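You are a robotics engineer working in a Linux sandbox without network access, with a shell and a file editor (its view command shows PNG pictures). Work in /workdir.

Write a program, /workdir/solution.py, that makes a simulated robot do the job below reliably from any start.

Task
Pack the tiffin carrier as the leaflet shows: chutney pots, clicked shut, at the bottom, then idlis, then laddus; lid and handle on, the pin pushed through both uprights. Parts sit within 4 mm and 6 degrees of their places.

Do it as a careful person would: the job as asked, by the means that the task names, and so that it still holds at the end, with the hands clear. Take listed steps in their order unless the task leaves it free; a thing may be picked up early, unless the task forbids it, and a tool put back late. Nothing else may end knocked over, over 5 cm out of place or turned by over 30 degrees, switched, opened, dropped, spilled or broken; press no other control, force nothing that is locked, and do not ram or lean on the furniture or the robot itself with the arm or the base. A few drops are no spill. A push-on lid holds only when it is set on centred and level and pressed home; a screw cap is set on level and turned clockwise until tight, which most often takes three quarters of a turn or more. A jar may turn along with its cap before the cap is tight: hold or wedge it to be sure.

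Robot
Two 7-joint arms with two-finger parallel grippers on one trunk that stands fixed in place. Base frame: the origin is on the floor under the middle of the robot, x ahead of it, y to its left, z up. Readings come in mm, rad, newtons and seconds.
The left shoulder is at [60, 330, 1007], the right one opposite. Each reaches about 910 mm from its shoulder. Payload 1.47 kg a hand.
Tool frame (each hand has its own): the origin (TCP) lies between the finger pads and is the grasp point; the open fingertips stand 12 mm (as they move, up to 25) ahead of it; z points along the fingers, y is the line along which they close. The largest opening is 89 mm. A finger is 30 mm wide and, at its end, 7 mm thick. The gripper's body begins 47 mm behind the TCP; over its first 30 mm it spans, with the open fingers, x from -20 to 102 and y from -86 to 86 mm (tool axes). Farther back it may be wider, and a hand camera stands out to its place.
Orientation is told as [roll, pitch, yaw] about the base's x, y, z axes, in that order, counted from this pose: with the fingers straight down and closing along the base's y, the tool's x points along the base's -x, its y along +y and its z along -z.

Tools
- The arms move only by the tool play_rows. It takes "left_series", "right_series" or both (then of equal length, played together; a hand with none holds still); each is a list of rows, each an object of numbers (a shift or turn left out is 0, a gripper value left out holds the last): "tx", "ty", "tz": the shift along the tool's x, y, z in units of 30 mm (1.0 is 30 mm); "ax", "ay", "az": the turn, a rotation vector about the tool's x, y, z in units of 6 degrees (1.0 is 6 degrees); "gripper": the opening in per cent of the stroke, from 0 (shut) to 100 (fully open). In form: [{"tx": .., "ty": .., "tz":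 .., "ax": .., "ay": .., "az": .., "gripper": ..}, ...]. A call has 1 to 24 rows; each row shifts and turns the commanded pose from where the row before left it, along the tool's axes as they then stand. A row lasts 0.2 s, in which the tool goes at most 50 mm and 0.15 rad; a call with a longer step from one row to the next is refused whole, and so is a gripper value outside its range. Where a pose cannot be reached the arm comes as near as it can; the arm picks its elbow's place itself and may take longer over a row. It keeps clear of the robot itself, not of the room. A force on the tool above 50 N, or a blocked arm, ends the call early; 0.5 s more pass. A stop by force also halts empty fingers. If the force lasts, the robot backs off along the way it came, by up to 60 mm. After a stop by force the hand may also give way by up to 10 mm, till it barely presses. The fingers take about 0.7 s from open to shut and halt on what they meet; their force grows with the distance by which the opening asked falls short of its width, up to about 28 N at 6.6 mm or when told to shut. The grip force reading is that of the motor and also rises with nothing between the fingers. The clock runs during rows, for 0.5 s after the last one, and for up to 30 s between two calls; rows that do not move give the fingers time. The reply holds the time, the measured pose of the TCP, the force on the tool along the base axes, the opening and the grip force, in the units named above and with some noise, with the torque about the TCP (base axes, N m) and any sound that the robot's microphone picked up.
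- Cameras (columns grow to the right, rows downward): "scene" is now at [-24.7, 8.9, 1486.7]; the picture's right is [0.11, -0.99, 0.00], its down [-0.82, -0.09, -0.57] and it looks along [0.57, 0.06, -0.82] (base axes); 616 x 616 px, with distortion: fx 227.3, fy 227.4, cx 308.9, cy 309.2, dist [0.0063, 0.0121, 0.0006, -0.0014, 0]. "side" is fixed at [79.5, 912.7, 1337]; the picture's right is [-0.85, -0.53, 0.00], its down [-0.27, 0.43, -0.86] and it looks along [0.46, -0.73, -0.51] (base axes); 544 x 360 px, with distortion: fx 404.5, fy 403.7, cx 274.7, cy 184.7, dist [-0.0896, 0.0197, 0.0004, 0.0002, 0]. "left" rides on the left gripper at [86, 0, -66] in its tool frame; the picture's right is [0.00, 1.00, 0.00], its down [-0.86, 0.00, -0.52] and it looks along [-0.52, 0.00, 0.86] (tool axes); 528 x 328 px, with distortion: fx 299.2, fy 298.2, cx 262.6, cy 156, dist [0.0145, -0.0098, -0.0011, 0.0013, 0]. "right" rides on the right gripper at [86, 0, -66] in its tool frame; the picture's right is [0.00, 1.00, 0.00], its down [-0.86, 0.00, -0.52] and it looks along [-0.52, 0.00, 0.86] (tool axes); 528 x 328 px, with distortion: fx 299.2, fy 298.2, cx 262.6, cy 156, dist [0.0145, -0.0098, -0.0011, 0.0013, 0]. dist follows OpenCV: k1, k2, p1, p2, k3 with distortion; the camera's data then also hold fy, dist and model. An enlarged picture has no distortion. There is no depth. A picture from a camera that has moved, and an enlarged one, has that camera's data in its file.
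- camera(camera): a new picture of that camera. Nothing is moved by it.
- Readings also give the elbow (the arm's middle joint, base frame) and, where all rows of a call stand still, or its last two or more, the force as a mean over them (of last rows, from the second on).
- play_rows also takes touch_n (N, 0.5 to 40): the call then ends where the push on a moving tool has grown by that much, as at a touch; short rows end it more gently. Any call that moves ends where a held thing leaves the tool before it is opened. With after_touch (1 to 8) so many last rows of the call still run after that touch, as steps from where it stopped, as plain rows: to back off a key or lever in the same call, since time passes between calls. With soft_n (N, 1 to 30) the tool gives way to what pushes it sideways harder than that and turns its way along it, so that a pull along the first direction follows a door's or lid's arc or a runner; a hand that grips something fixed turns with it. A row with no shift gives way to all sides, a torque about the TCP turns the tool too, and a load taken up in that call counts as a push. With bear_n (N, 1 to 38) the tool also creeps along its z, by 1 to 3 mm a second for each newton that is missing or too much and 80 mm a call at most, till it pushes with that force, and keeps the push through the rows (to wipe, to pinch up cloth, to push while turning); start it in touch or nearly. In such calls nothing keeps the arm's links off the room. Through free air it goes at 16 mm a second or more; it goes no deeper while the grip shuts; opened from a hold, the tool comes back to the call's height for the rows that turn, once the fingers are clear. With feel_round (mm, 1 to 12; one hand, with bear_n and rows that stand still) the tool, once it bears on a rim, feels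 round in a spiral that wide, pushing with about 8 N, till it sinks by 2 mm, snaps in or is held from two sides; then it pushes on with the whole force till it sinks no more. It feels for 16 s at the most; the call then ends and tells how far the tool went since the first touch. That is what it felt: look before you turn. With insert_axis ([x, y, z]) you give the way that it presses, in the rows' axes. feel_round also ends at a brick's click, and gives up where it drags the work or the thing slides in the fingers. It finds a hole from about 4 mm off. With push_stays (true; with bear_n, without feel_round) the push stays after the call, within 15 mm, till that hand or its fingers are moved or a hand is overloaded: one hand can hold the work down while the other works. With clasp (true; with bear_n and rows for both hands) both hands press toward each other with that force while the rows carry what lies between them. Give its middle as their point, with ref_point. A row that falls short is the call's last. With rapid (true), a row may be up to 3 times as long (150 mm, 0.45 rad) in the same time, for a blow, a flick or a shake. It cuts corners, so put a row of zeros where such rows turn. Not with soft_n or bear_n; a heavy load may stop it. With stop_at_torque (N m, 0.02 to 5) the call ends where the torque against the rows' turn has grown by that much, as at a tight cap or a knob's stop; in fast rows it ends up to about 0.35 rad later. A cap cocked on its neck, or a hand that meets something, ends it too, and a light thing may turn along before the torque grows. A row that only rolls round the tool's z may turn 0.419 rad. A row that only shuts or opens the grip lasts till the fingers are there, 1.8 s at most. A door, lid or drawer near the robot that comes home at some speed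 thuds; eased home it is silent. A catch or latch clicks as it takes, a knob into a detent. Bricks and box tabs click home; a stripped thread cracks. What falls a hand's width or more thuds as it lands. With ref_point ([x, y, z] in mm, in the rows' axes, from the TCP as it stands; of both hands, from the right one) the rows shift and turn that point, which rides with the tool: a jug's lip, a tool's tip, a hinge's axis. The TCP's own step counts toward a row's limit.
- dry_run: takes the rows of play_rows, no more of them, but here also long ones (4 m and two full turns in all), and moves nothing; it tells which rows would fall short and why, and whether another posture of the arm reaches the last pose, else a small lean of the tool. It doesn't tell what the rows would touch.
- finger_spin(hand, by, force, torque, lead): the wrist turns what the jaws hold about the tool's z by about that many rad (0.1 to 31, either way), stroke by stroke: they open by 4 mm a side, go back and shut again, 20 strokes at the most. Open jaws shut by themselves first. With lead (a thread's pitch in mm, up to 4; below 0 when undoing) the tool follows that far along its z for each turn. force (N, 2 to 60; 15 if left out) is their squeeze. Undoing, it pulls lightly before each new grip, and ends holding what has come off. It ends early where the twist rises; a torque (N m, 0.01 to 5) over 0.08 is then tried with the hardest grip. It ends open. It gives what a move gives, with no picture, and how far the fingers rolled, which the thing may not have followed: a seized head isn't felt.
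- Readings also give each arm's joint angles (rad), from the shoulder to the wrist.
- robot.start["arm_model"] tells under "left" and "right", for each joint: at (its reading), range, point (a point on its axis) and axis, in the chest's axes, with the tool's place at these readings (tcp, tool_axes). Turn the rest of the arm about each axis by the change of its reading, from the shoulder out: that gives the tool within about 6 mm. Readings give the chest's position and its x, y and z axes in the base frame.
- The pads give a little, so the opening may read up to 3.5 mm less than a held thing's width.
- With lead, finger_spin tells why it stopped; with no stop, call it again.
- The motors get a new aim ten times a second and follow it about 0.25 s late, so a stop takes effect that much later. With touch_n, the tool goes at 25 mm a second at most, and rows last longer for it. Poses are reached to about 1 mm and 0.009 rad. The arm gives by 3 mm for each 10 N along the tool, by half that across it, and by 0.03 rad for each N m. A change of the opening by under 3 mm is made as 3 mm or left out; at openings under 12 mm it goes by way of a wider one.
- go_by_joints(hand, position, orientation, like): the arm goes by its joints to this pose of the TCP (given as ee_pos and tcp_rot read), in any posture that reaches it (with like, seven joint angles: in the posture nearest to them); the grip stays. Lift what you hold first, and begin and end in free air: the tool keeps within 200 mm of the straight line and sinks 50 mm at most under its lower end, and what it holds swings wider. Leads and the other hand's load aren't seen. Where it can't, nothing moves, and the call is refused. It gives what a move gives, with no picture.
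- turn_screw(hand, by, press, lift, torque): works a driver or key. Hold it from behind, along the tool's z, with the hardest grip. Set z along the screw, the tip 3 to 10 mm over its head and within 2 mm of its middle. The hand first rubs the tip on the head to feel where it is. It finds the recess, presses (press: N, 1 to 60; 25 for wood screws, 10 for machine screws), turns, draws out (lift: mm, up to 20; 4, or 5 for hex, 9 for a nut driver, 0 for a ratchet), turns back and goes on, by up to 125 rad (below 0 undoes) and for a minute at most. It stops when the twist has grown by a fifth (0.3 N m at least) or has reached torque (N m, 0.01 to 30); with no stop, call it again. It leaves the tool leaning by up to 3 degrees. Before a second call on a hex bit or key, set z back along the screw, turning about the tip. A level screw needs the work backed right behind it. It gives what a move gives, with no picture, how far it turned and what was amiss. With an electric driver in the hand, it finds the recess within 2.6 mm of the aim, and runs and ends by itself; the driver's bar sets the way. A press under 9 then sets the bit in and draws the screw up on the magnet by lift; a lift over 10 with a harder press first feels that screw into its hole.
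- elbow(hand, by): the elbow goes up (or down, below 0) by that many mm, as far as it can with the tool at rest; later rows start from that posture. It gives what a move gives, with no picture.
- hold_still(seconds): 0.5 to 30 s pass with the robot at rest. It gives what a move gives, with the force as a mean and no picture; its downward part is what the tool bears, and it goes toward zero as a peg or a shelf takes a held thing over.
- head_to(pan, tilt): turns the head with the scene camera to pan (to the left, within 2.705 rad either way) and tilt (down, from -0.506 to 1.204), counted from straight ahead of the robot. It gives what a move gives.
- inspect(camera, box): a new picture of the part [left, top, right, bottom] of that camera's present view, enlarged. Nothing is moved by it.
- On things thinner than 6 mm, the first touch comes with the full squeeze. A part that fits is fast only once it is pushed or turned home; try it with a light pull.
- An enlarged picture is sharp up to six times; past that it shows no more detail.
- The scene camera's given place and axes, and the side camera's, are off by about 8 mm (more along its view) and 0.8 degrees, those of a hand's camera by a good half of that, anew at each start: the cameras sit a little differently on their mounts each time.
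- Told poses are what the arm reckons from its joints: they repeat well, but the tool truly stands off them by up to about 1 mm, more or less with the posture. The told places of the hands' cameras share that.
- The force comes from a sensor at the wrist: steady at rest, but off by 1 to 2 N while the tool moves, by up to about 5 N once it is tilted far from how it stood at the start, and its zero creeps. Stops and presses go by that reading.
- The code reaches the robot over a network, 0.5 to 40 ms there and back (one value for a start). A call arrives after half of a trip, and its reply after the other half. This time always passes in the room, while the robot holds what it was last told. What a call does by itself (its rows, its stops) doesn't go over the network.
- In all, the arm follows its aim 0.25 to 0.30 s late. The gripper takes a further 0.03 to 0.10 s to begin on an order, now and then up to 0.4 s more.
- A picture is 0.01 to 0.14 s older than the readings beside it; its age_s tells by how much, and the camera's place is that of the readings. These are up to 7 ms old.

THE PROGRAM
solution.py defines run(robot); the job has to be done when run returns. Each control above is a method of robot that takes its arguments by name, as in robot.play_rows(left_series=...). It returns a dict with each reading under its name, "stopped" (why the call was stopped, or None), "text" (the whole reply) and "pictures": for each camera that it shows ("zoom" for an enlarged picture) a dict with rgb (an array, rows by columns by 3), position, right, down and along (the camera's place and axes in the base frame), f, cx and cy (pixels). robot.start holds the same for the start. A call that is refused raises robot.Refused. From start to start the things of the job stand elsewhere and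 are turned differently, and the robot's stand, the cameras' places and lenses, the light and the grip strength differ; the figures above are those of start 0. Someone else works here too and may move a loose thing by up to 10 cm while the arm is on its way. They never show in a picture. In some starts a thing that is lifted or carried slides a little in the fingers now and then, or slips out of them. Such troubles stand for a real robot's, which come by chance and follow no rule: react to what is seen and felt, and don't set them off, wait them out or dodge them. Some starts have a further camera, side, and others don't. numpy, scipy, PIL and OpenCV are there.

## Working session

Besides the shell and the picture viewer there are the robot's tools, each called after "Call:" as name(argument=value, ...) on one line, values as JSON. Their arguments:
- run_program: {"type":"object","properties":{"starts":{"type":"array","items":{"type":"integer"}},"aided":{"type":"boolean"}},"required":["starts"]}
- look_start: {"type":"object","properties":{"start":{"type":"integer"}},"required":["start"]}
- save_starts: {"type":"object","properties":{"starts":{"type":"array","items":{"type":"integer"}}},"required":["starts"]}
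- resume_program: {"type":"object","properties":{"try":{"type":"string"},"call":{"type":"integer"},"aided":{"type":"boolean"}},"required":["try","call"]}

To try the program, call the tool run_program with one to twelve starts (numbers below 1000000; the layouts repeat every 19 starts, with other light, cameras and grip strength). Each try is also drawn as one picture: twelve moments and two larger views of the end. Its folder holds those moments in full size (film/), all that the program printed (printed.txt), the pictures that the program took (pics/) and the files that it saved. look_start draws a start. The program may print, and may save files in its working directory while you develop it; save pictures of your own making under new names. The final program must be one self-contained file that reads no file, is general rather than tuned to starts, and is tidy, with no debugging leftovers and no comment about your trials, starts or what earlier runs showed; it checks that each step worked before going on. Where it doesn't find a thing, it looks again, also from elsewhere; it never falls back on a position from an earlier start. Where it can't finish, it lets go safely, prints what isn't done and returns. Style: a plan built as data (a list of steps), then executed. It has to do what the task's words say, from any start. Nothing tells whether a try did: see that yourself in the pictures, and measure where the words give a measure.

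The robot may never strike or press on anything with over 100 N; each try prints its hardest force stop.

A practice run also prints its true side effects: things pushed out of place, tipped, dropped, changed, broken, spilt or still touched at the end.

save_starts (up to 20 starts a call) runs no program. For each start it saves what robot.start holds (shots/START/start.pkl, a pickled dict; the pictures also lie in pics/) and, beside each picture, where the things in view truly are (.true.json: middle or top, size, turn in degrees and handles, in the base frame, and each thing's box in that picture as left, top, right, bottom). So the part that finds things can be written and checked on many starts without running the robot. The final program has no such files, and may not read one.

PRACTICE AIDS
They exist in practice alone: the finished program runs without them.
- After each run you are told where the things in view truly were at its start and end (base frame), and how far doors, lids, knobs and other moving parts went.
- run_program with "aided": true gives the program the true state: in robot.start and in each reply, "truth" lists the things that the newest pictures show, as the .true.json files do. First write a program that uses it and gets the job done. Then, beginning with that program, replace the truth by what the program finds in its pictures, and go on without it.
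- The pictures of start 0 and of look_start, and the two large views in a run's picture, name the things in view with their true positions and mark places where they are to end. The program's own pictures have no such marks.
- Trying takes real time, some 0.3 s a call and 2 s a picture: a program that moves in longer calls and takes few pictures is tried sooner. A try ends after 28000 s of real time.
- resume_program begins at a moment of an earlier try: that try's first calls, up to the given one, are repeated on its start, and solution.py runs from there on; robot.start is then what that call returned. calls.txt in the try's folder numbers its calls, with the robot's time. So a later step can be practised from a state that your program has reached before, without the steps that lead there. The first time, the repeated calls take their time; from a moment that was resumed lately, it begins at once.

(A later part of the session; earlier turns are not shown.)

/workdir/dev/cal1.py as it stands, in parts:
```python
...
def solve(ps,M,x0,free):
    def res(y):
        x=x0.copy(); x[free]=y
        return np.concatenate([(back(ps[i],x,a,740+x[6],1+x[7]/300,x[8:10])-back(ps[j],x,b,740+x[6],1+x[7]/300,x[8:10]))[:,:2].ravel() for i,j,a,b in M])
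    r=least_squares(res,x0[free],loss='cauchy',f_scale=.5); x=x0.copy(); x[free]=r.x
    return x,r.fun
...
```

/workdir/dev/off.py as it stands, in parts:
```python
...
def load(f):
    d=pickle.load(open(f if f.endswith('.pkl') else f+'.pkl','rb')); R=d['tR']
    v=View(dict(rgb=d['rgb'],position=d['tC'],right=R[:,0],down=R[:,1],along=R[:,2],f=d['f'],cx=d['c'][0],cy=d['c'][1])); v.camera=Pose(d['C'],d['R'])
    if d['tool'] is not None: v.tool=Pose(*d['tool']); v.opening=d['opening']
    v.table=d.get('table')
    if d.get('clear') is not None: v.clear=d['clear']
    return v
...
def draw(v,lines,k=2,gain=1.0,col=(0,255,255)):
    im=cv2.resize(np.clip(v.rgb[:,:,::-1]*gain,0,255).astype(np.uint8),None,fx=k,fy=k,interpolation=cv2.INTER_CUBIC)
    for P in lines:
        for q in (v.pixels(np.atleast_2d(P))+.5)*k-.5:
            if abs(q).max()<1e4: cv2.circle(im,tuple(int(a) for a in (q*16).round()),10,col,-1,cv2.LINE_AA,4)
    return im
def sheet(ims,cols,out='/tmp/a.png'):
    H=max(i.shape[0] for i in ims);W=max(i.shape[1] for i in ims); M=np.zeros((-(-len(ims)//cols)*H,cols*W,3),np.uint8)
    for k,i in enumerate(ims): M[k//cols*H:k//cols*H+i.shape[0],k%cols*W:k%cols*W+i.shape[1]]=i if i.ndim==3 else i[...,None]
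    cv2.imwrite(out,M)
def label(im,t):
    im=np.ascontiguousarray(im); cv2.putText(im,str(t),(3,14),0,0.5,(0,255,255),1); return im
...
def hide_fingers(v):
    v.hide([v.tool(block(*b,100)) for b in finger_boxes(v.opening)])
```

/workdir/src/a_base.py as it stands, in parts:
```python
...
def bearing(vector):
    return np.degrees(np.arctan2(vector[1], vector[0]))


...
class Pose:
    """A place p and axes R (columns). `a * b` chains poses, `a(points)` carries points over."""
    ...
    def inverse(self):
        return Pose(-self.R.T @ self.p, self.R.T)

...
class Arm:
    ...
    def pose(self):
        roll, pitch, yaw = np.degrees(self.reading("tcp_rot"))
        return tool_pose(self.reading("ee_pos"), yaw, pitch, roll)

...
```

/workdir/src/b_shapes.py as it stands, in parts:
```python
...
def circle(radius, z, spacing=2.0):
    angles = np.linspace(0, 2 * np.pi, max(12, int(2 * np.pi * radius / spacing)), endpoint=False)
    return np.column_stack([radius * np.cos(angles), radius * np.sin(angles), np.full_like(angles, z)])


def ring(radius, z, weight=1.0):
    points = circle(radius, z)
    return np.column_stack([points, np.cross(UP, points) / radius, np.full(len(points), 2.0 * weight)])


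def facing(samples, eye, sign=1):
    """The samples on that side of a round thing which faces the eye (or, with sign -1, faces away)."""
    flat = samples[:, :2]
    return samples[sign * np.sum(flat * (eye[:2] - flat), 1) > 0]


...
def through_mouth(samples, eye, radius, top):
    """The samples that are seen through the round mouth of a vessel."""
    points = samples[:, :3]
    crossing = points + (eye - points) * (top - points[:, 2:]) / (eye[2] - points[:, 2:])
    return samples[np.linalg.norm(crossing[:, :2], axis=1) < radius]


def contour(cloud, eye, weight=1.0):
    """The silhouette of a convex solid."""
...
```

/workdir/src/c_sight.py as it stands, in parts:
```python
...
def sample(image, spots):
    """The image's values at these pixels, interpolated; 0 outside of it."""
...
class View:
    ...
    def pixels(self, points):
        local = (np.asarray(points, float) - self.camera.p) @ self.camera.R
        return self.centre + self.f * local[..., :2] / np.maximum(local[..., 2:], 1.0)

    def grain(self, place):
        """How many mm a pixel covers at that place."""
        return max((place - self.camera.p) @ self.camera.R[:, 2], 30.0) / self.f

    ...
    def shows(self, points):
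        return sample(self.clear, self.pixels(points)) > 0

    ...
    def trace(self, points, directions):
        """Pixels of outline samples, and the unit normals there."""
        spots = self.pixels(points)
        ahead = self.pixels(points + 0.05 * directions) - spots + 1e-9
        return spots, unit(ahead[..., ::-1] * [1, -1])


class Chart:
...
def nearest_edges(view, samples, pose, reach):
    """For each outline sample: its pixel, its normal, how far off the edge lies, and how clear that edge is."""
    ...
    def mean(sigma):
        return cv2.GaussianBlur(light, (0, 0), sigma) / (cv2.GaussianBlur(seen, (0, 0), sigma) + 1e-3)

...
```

View /tmp/a.png

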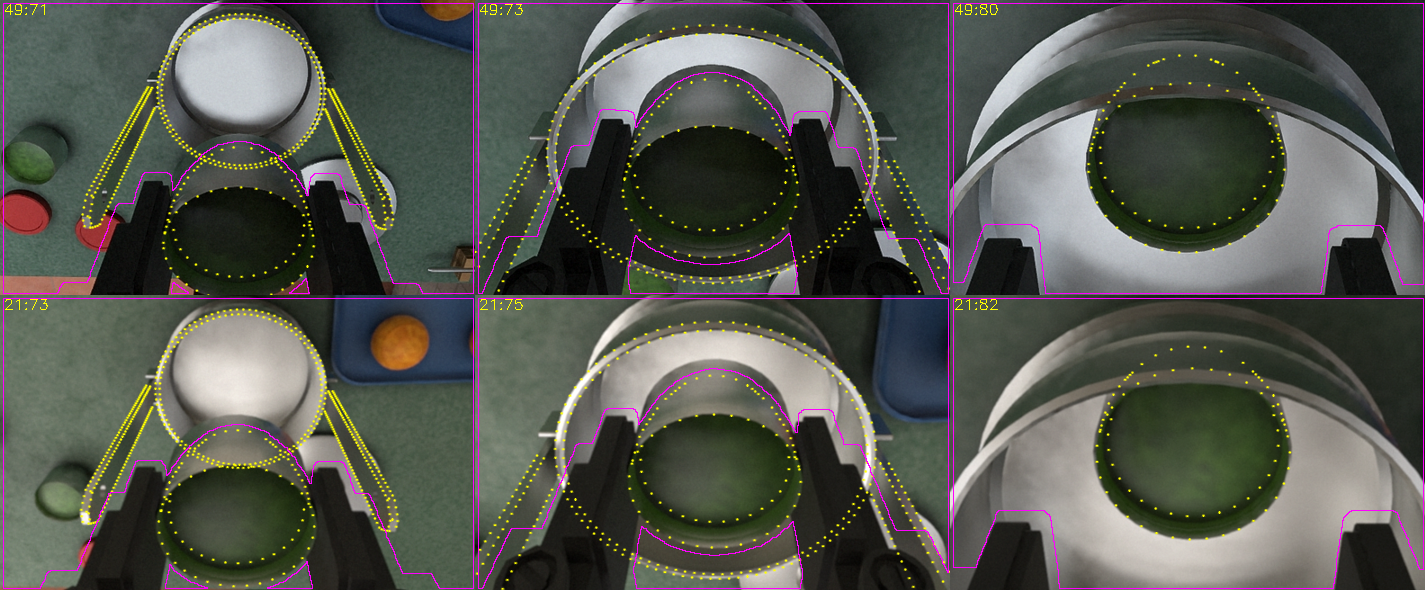

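```bash
cd /workdir; cat > /tmp/c2.py <<'E'
exec(open('/workdir/dev/off.py').read())
ims=[]
for run,n in (('027_start49',66),('027_start49',73),('027_start19',78),('027_start19',85)):
    import os
    while not os.path.exists(f'/workdir/runs/{run}/v/{n:03d}.pkl'): n-=1
    f=f'/workdir/runs/{run}/v/{n:03d}.pkl'; v=load(f); d=pickle.load(open(f,'rb')); P=[p for k,p in d['fits'].items() if k[0]=='pot_outline'][0]
    u=v.pixels(P); lo,hi=u.min(0)-25,u.max(0)+25; lo=np.maximum(lo,0).astype(int); hi=hi.astype(int)
    c=v.rgb[lo[1]:hi[1],lo[0]:hi[0],::-1]; c=(255*(c/255)**.5).astype(np.uint8); k=520/c.shape[0]
    ims.append(label(cv2.resize(c,None,fx=k,fy=k,interpolation=cv2.INTER_CUBIC),n))
sheet(ims,2)
E
python3 /tmp/c2.py
```

```text
(no output)
```

View /tmp/a.png

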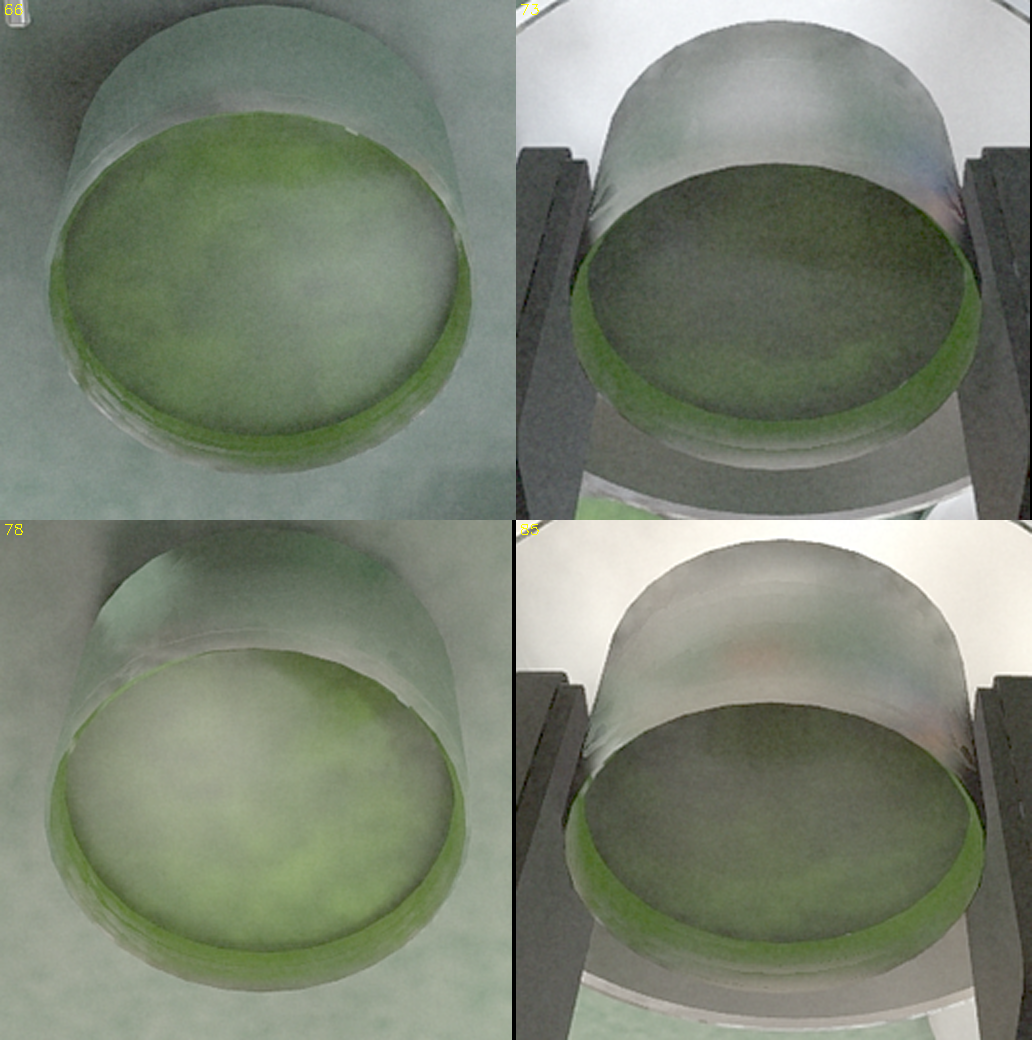

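```bash
cd /workdir; cat > dev/refine.py <<'E'
exec(open('/workdir/dev/off.py').read())
from scipy.spatial import cKDTree
def refine(items,build,p0,reaches=(2.5,1.5,1,.7,.5),show_n=4):
    "items: (view,pose,freedom axes list)"
    names=list(p0); P=np.array([p0[k] for k in names],float); poses=[it[1] for it in items]
    def curve(v,pose,P):
        s=build(**dict(zip(names,P)))(pose.inverse()(v.camera.p)); return s
    for r in reaches:
        E=[]
        for i,(v,_,fr) in enumerate(items):
            poses[i],su,_=fit([v],build(**dict(zip(names,P))),poses[i],fr,reach=r,leeway=min(r,.5))
            s=curve(v,poses[i],P); s=s[v.shows(poses[i](s[:,:3]))]; g=v.grain(poses[i].p)
            sp,n,off,cl=nearest_edges(v,s,poses[i],max(1.5,r/g)); k=cl>.4; E.append((sp+n*off[:,None])[k])
        fr=[np.flatnonzero(it[2][:3]) for it in items]; ix=np.cumsum([len(P)]+[len(f) for f in fr])
        def one(i,P,d):
            v=items[i][0]; sh=np.zeros(3); sh[fr[i]]=d; pose=poses[i]*Pose(sh); s=curve(v,pose,P)
            sp,n=v.trace(pose(s[:,:3]),s[:,3:6]@pose.R.T); j=cKDTree(sp).query(E[i])[1]; return np.sum((E[i]-sp[j])*n[j],1)*v.grain(pose.p)
        for it in range(3):
            rows=[];rs=[]
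            for i in range(len(items)):
                z=np.zeros(len(fr[i])); r0=one(i,P,z); J=np.zeros((len(r0),ix[-1]))
                for a in range(len(P)): J[:,a]=np.clip((one(i,P+.03*np.eye(len(P))[a],z)-r0)/.03,-3,3)
                for a in range(len(z)): J[:,ix[i]+a]=np.clip((one(i,P,.03*np.eye(len(z))[a])-r0)/.03,-3,3)
                w=1/np.sqrt(1+(r0/(.4*r))**2)**2; rows.append(J*w[:,None]); rs.append(r0*w)
            J=np.vstack(rows); x=np.linalg.solve(J.T@J+3*np.eye(ix[-1]),-J.T@np.concatenate(rs)); P=P+x[:len(P)]
            for i in range(len(items)): sh=np.zeros(3); sh[fr[i]]=x[ix[i]:ix[i+1]]; poses[i]=poses[i]*Pose(sh)
    o=build(**dict(zip(names,P))); print(dict(zip(names,P.round(2).tolist())))
    print('support',np.round([100*fit([it[0]],o,p,it[2],reach=.6)[1] for it,p in zip(items,poses)]))
    print('moved',' '.join(str(p.p-it[1].p) for it,p in zip(items,poses)))
    ims=[]
    for it,p in list(zip(items,poses))[::max(1,len(items)//show_n)][:show_n]:
        v=it[0]; S=p(o(p.inverse()(v.camera.p))[:,:3]); u=v.pixels(S); lo=np.maximum(u.min(0)-15,0); hi=u.max(0)+15; k=float(np.clip(420/(hi-lo).max(),1,4))
        im=draw(v,[S],k,min(3,220/np.percentile(v.rgb,97))); lo=(lo*k).astype(int); hi=(hi*k).astype(int); ims.append(im[lo[1]:hi[1],lo[0]:hi[0]])
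    sheet(ims,min(3,show_n)); return poses
def gather(pattern,name,caller=None):
    for f in sorted(glob.glob(f'/workdir/runs/{pattern}/v/*.pkl')):
        d=pickle.load(open(f,'rb'))
        for k,P in d['fits'].items():
            if k[0]==name and (caller is None or k[1]==caller): yield f,load(f),P,d
E
cat > /tmp/r1.py <<'E'
exec(open('/workdir/dev/refine.py').read())
items=[]
for f,v,P,d in gather('027_*','pot_outline'):
    n=len(ring(POT_RADIUS,30)); c=P[:n].mean(0)-[0,0,30]
    if v.tool is None or 742<c[2]<790 or c[2]>900: continue
    v.clear[:]=0; v.clear[3:-3,3:-3]=1; hide_fingers(v)
    items.append((v,Pose(c),(5,5,0,0,0,0) if c[2]<742 else (5,5,5,0,0,0)))
print(len(items))
def build(ro,ri,rb,rc,zc):
    def o(eye):
        wall=contour(np.vstack([circle(ro,30,1.5),circle(rb,0,1.5)]),eye)
        return np.vstack([wall,facing(ring(ri,30),eye),through_mouth(ring(rc,zc),eye,ri,30)])
    return o
refine(items,build,dict(ro=22,ri=20.7,rb=20,rc=20.2,zc=23),show_n=6)
E
python3 /tmp/r1.py
```

```text
20
{'ro': 21.99, 'ri': 20.97, 'rb': 21.03, 'rc': 19.63, 'zc': 24.66}
support [73. 56. 72. 65. 68. 71. 73. 71. 73. 53. 69. 71. 70. 62. 67. 63. 66. 63. 62. 66.]
moved [ 0.3 -0.7  0. ] [ 2.9 -0.   2.6] [ 0.7 -0.   0. ] [ 0.4 -0.7  0.2] [0.7 0.  0. ] [-0.6 -0.8 -0.8] [ 0.6 -0.9  0. ] [ 1.3 -0.   1. ] [ 0.5 -0.3  0. ] [ 1.4 -0.5  0.6] [-0.7 -0.6  0. ] [-0.5 -0.6  0. ] [-0.8  0.6  0. ] [-1.7 -0.9  0. ] [ 0.4 -0.5  0. ] [ 1.  -0.   0.4] [ 0.4 -0.4  0. ] [ 0.  -0.3 -0.1] [0.7 0.1 0. ] [-0.7 -0.8 -0.7]
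```

View /tmp/a.png

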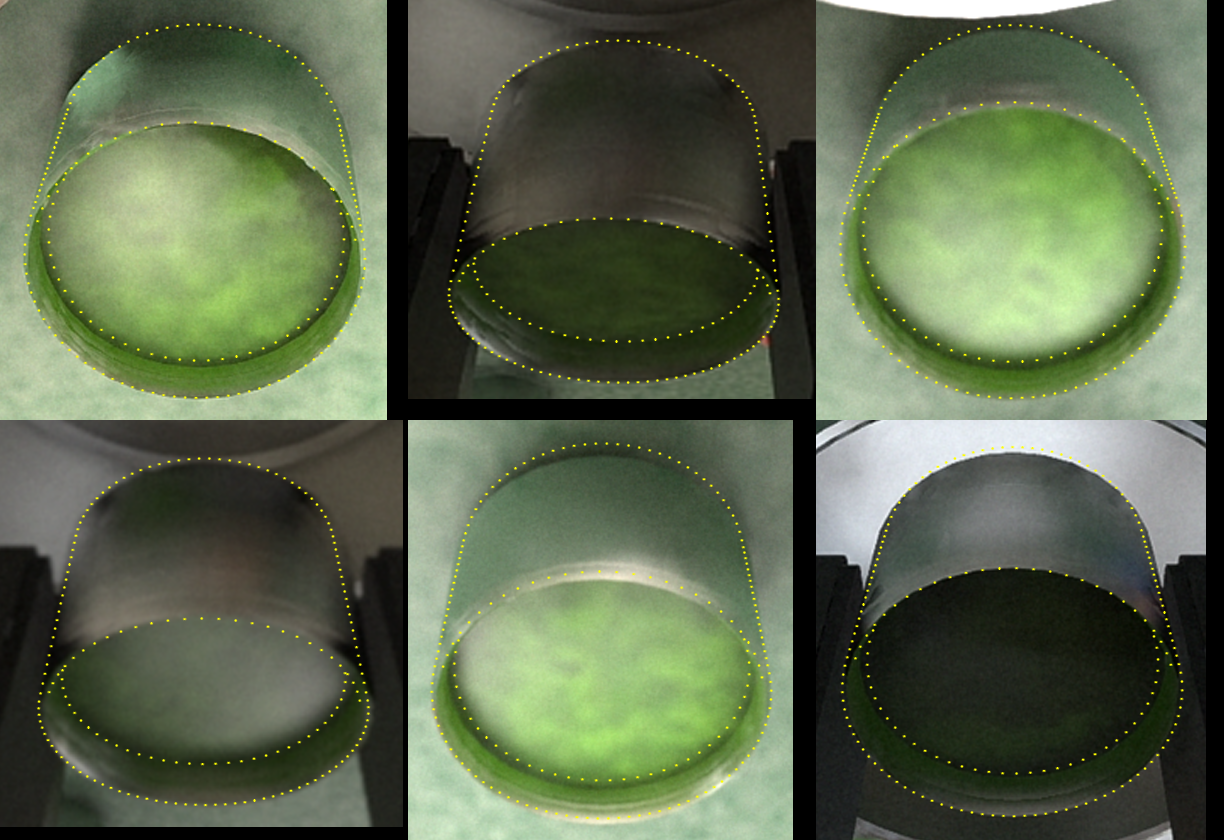

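```bash
cd /workdir; cat > /tmp/r2.py <<'E'
exec(open('/workdir/dev/refine.py').read())
ims=[]
for run,n in (('027_start49',73),('027_start49',80),('027_start19',85),('027_start49',71)):
    import os
    while not os.path.exists(f'/workdir/runs/{run}/v/{n:03d}.pkl'): n-=1
    f=f'/workdir/runs/{run}/v/{n:03d}.pkl'; v=load(f); d=pickle.load(open(f,'rb'))
    t=[Pose(p,R) for k,p,R,pk in d['world'] if k=='tin' and pk][0]; P=[p for k,p in d['fits'].items() if k[0]=='rim_outline']
    if P: t=Pose(P[0][:len(ring(TIN_OUTER,0))].mean(0)-[0,0,48],t.R)
    a0=bearing(v.camera.p-t.p); A,Rr=np.meshgrid(np.radians(a0+np.arange(-180,180,.3)),np.arange(66,48,-.1))
    im=sample(v.rgb,v.pixels(t.p+np.stack([Rr*np.cos(A),Rr*np.sin(A),48+0*A],-1)))[:,:,::-1]; im=(255*(im/255)**.7).astype(np.uint8).copy()
    for r in (TIN_OUTER,TIN_INNER): im[int((66-r)*10),::12]=(0,255,255)
    ims.append(label(im,n))
sheet(ims,1)
E
python3 /tmp/r2.py
```

```text
(no output)
```

View /tmp/a.png

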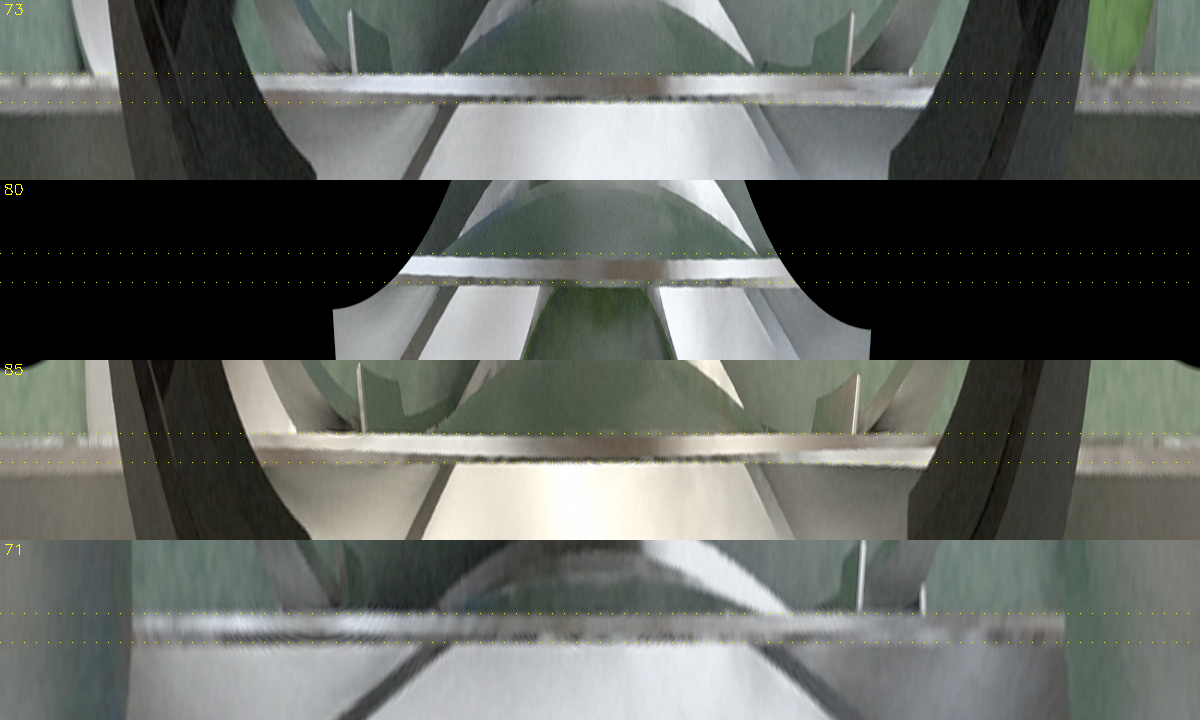

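```bash
cd /workdir; cat > /tmp/r3.py <<'E'
exec(open('/workdir/dev/refine.py').read())
items=[]
for f,v,P,d in gather('027_*','rim_outline','measure_carrier'):
    c=P[:len(ring(TIN_OUTER,0))].mean(0)-[0,0,48]
    if v.tool is not None and v.shows(P).mean()>.55: items.append((v,Pose(c),(5,5,0,0,0,0)))
items=items[::2]; print(len(items))
def build(ro,ri,do,di):
    def o(eye): return np.vstack([facing(ring(ro,48-do),eye),facing(ring(ro,48),eye,-1),facing(ring(ri,48),eye),facing(ring(ri,48-di),eye,-1)])
    return o
refine(items,build,dict(ro=58.3,ri=55.7,do=.4,di=.5),reaches=(1.2,1,.7,.5),show_n=2)
items=[]
for f,v,P,d in gather('027_*','<lambda>','locate'):
    if v.tool is not None: items.append((v,Pose([*(P.max(0)+P.min(0))[:2]/2,P[:,2].min()]),(5,5,0,0,0,0)))
items=[i for i in items if i[1].p[2]<745][::2]; print(len(items))
def build(r,h,rg,zg):
    def o(eye): return np.vstack([contour(np.vstack([circle(r,0,1.5),circle(r,h,1.5)]),eye),facing(ring(r,h),eye),ring(rg,zg)])
    return o
refine(items,build,dict(r=24.8,h=8,rg=19.8,zg=8),reaches=(1.2,1,.7,.5),show_n=3)
E
python3 /tmp/r3.py | cut -c1-400
```

```text
14
{'ro': 58.79, 'ri': 55.62, 'do': -1.43, 'di': 0.19}
support [66. 61. 59. 70. 59. 91. 72. 47. 71. 73. 63. 65. 62. 63.]
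moved [0. 0. 0.] [-0.3 -0.2  0. ] [ 0.2 -0.   0. ] [0.1 0.1 0. ] [ 0. -0.  0.] [ 0.1 -0.1  0. ] [0.  0.1 0. ] [0.2 0.  0. ] [ 0.1 -0.   0. ] [0.  0.1 0. ] [0.1 0.3 0. ] [0.1 0.3 0. ] [0.1 0.2 0. ] [ 1.2 -0.6  0. ]
11
{'r': 24.85, 'h': 7.99, 'rg': 20.01, 'zg': 8.99}
support [ 91.  99.  97.  96.  97.  97. 100.  97.  98.  99.  98.]
moved [0. 0. 0.] [-0.  0.  0.] [-0. -0.  0.] [-0. -0.  0.] [ 0. -0.  0.] [-0.  0.  0.] [0. 0. 0.] [-0. -0.  0.] [ 0. -0.  0.] [-0. -0.  0.] [ 0. -0.  0.]
```

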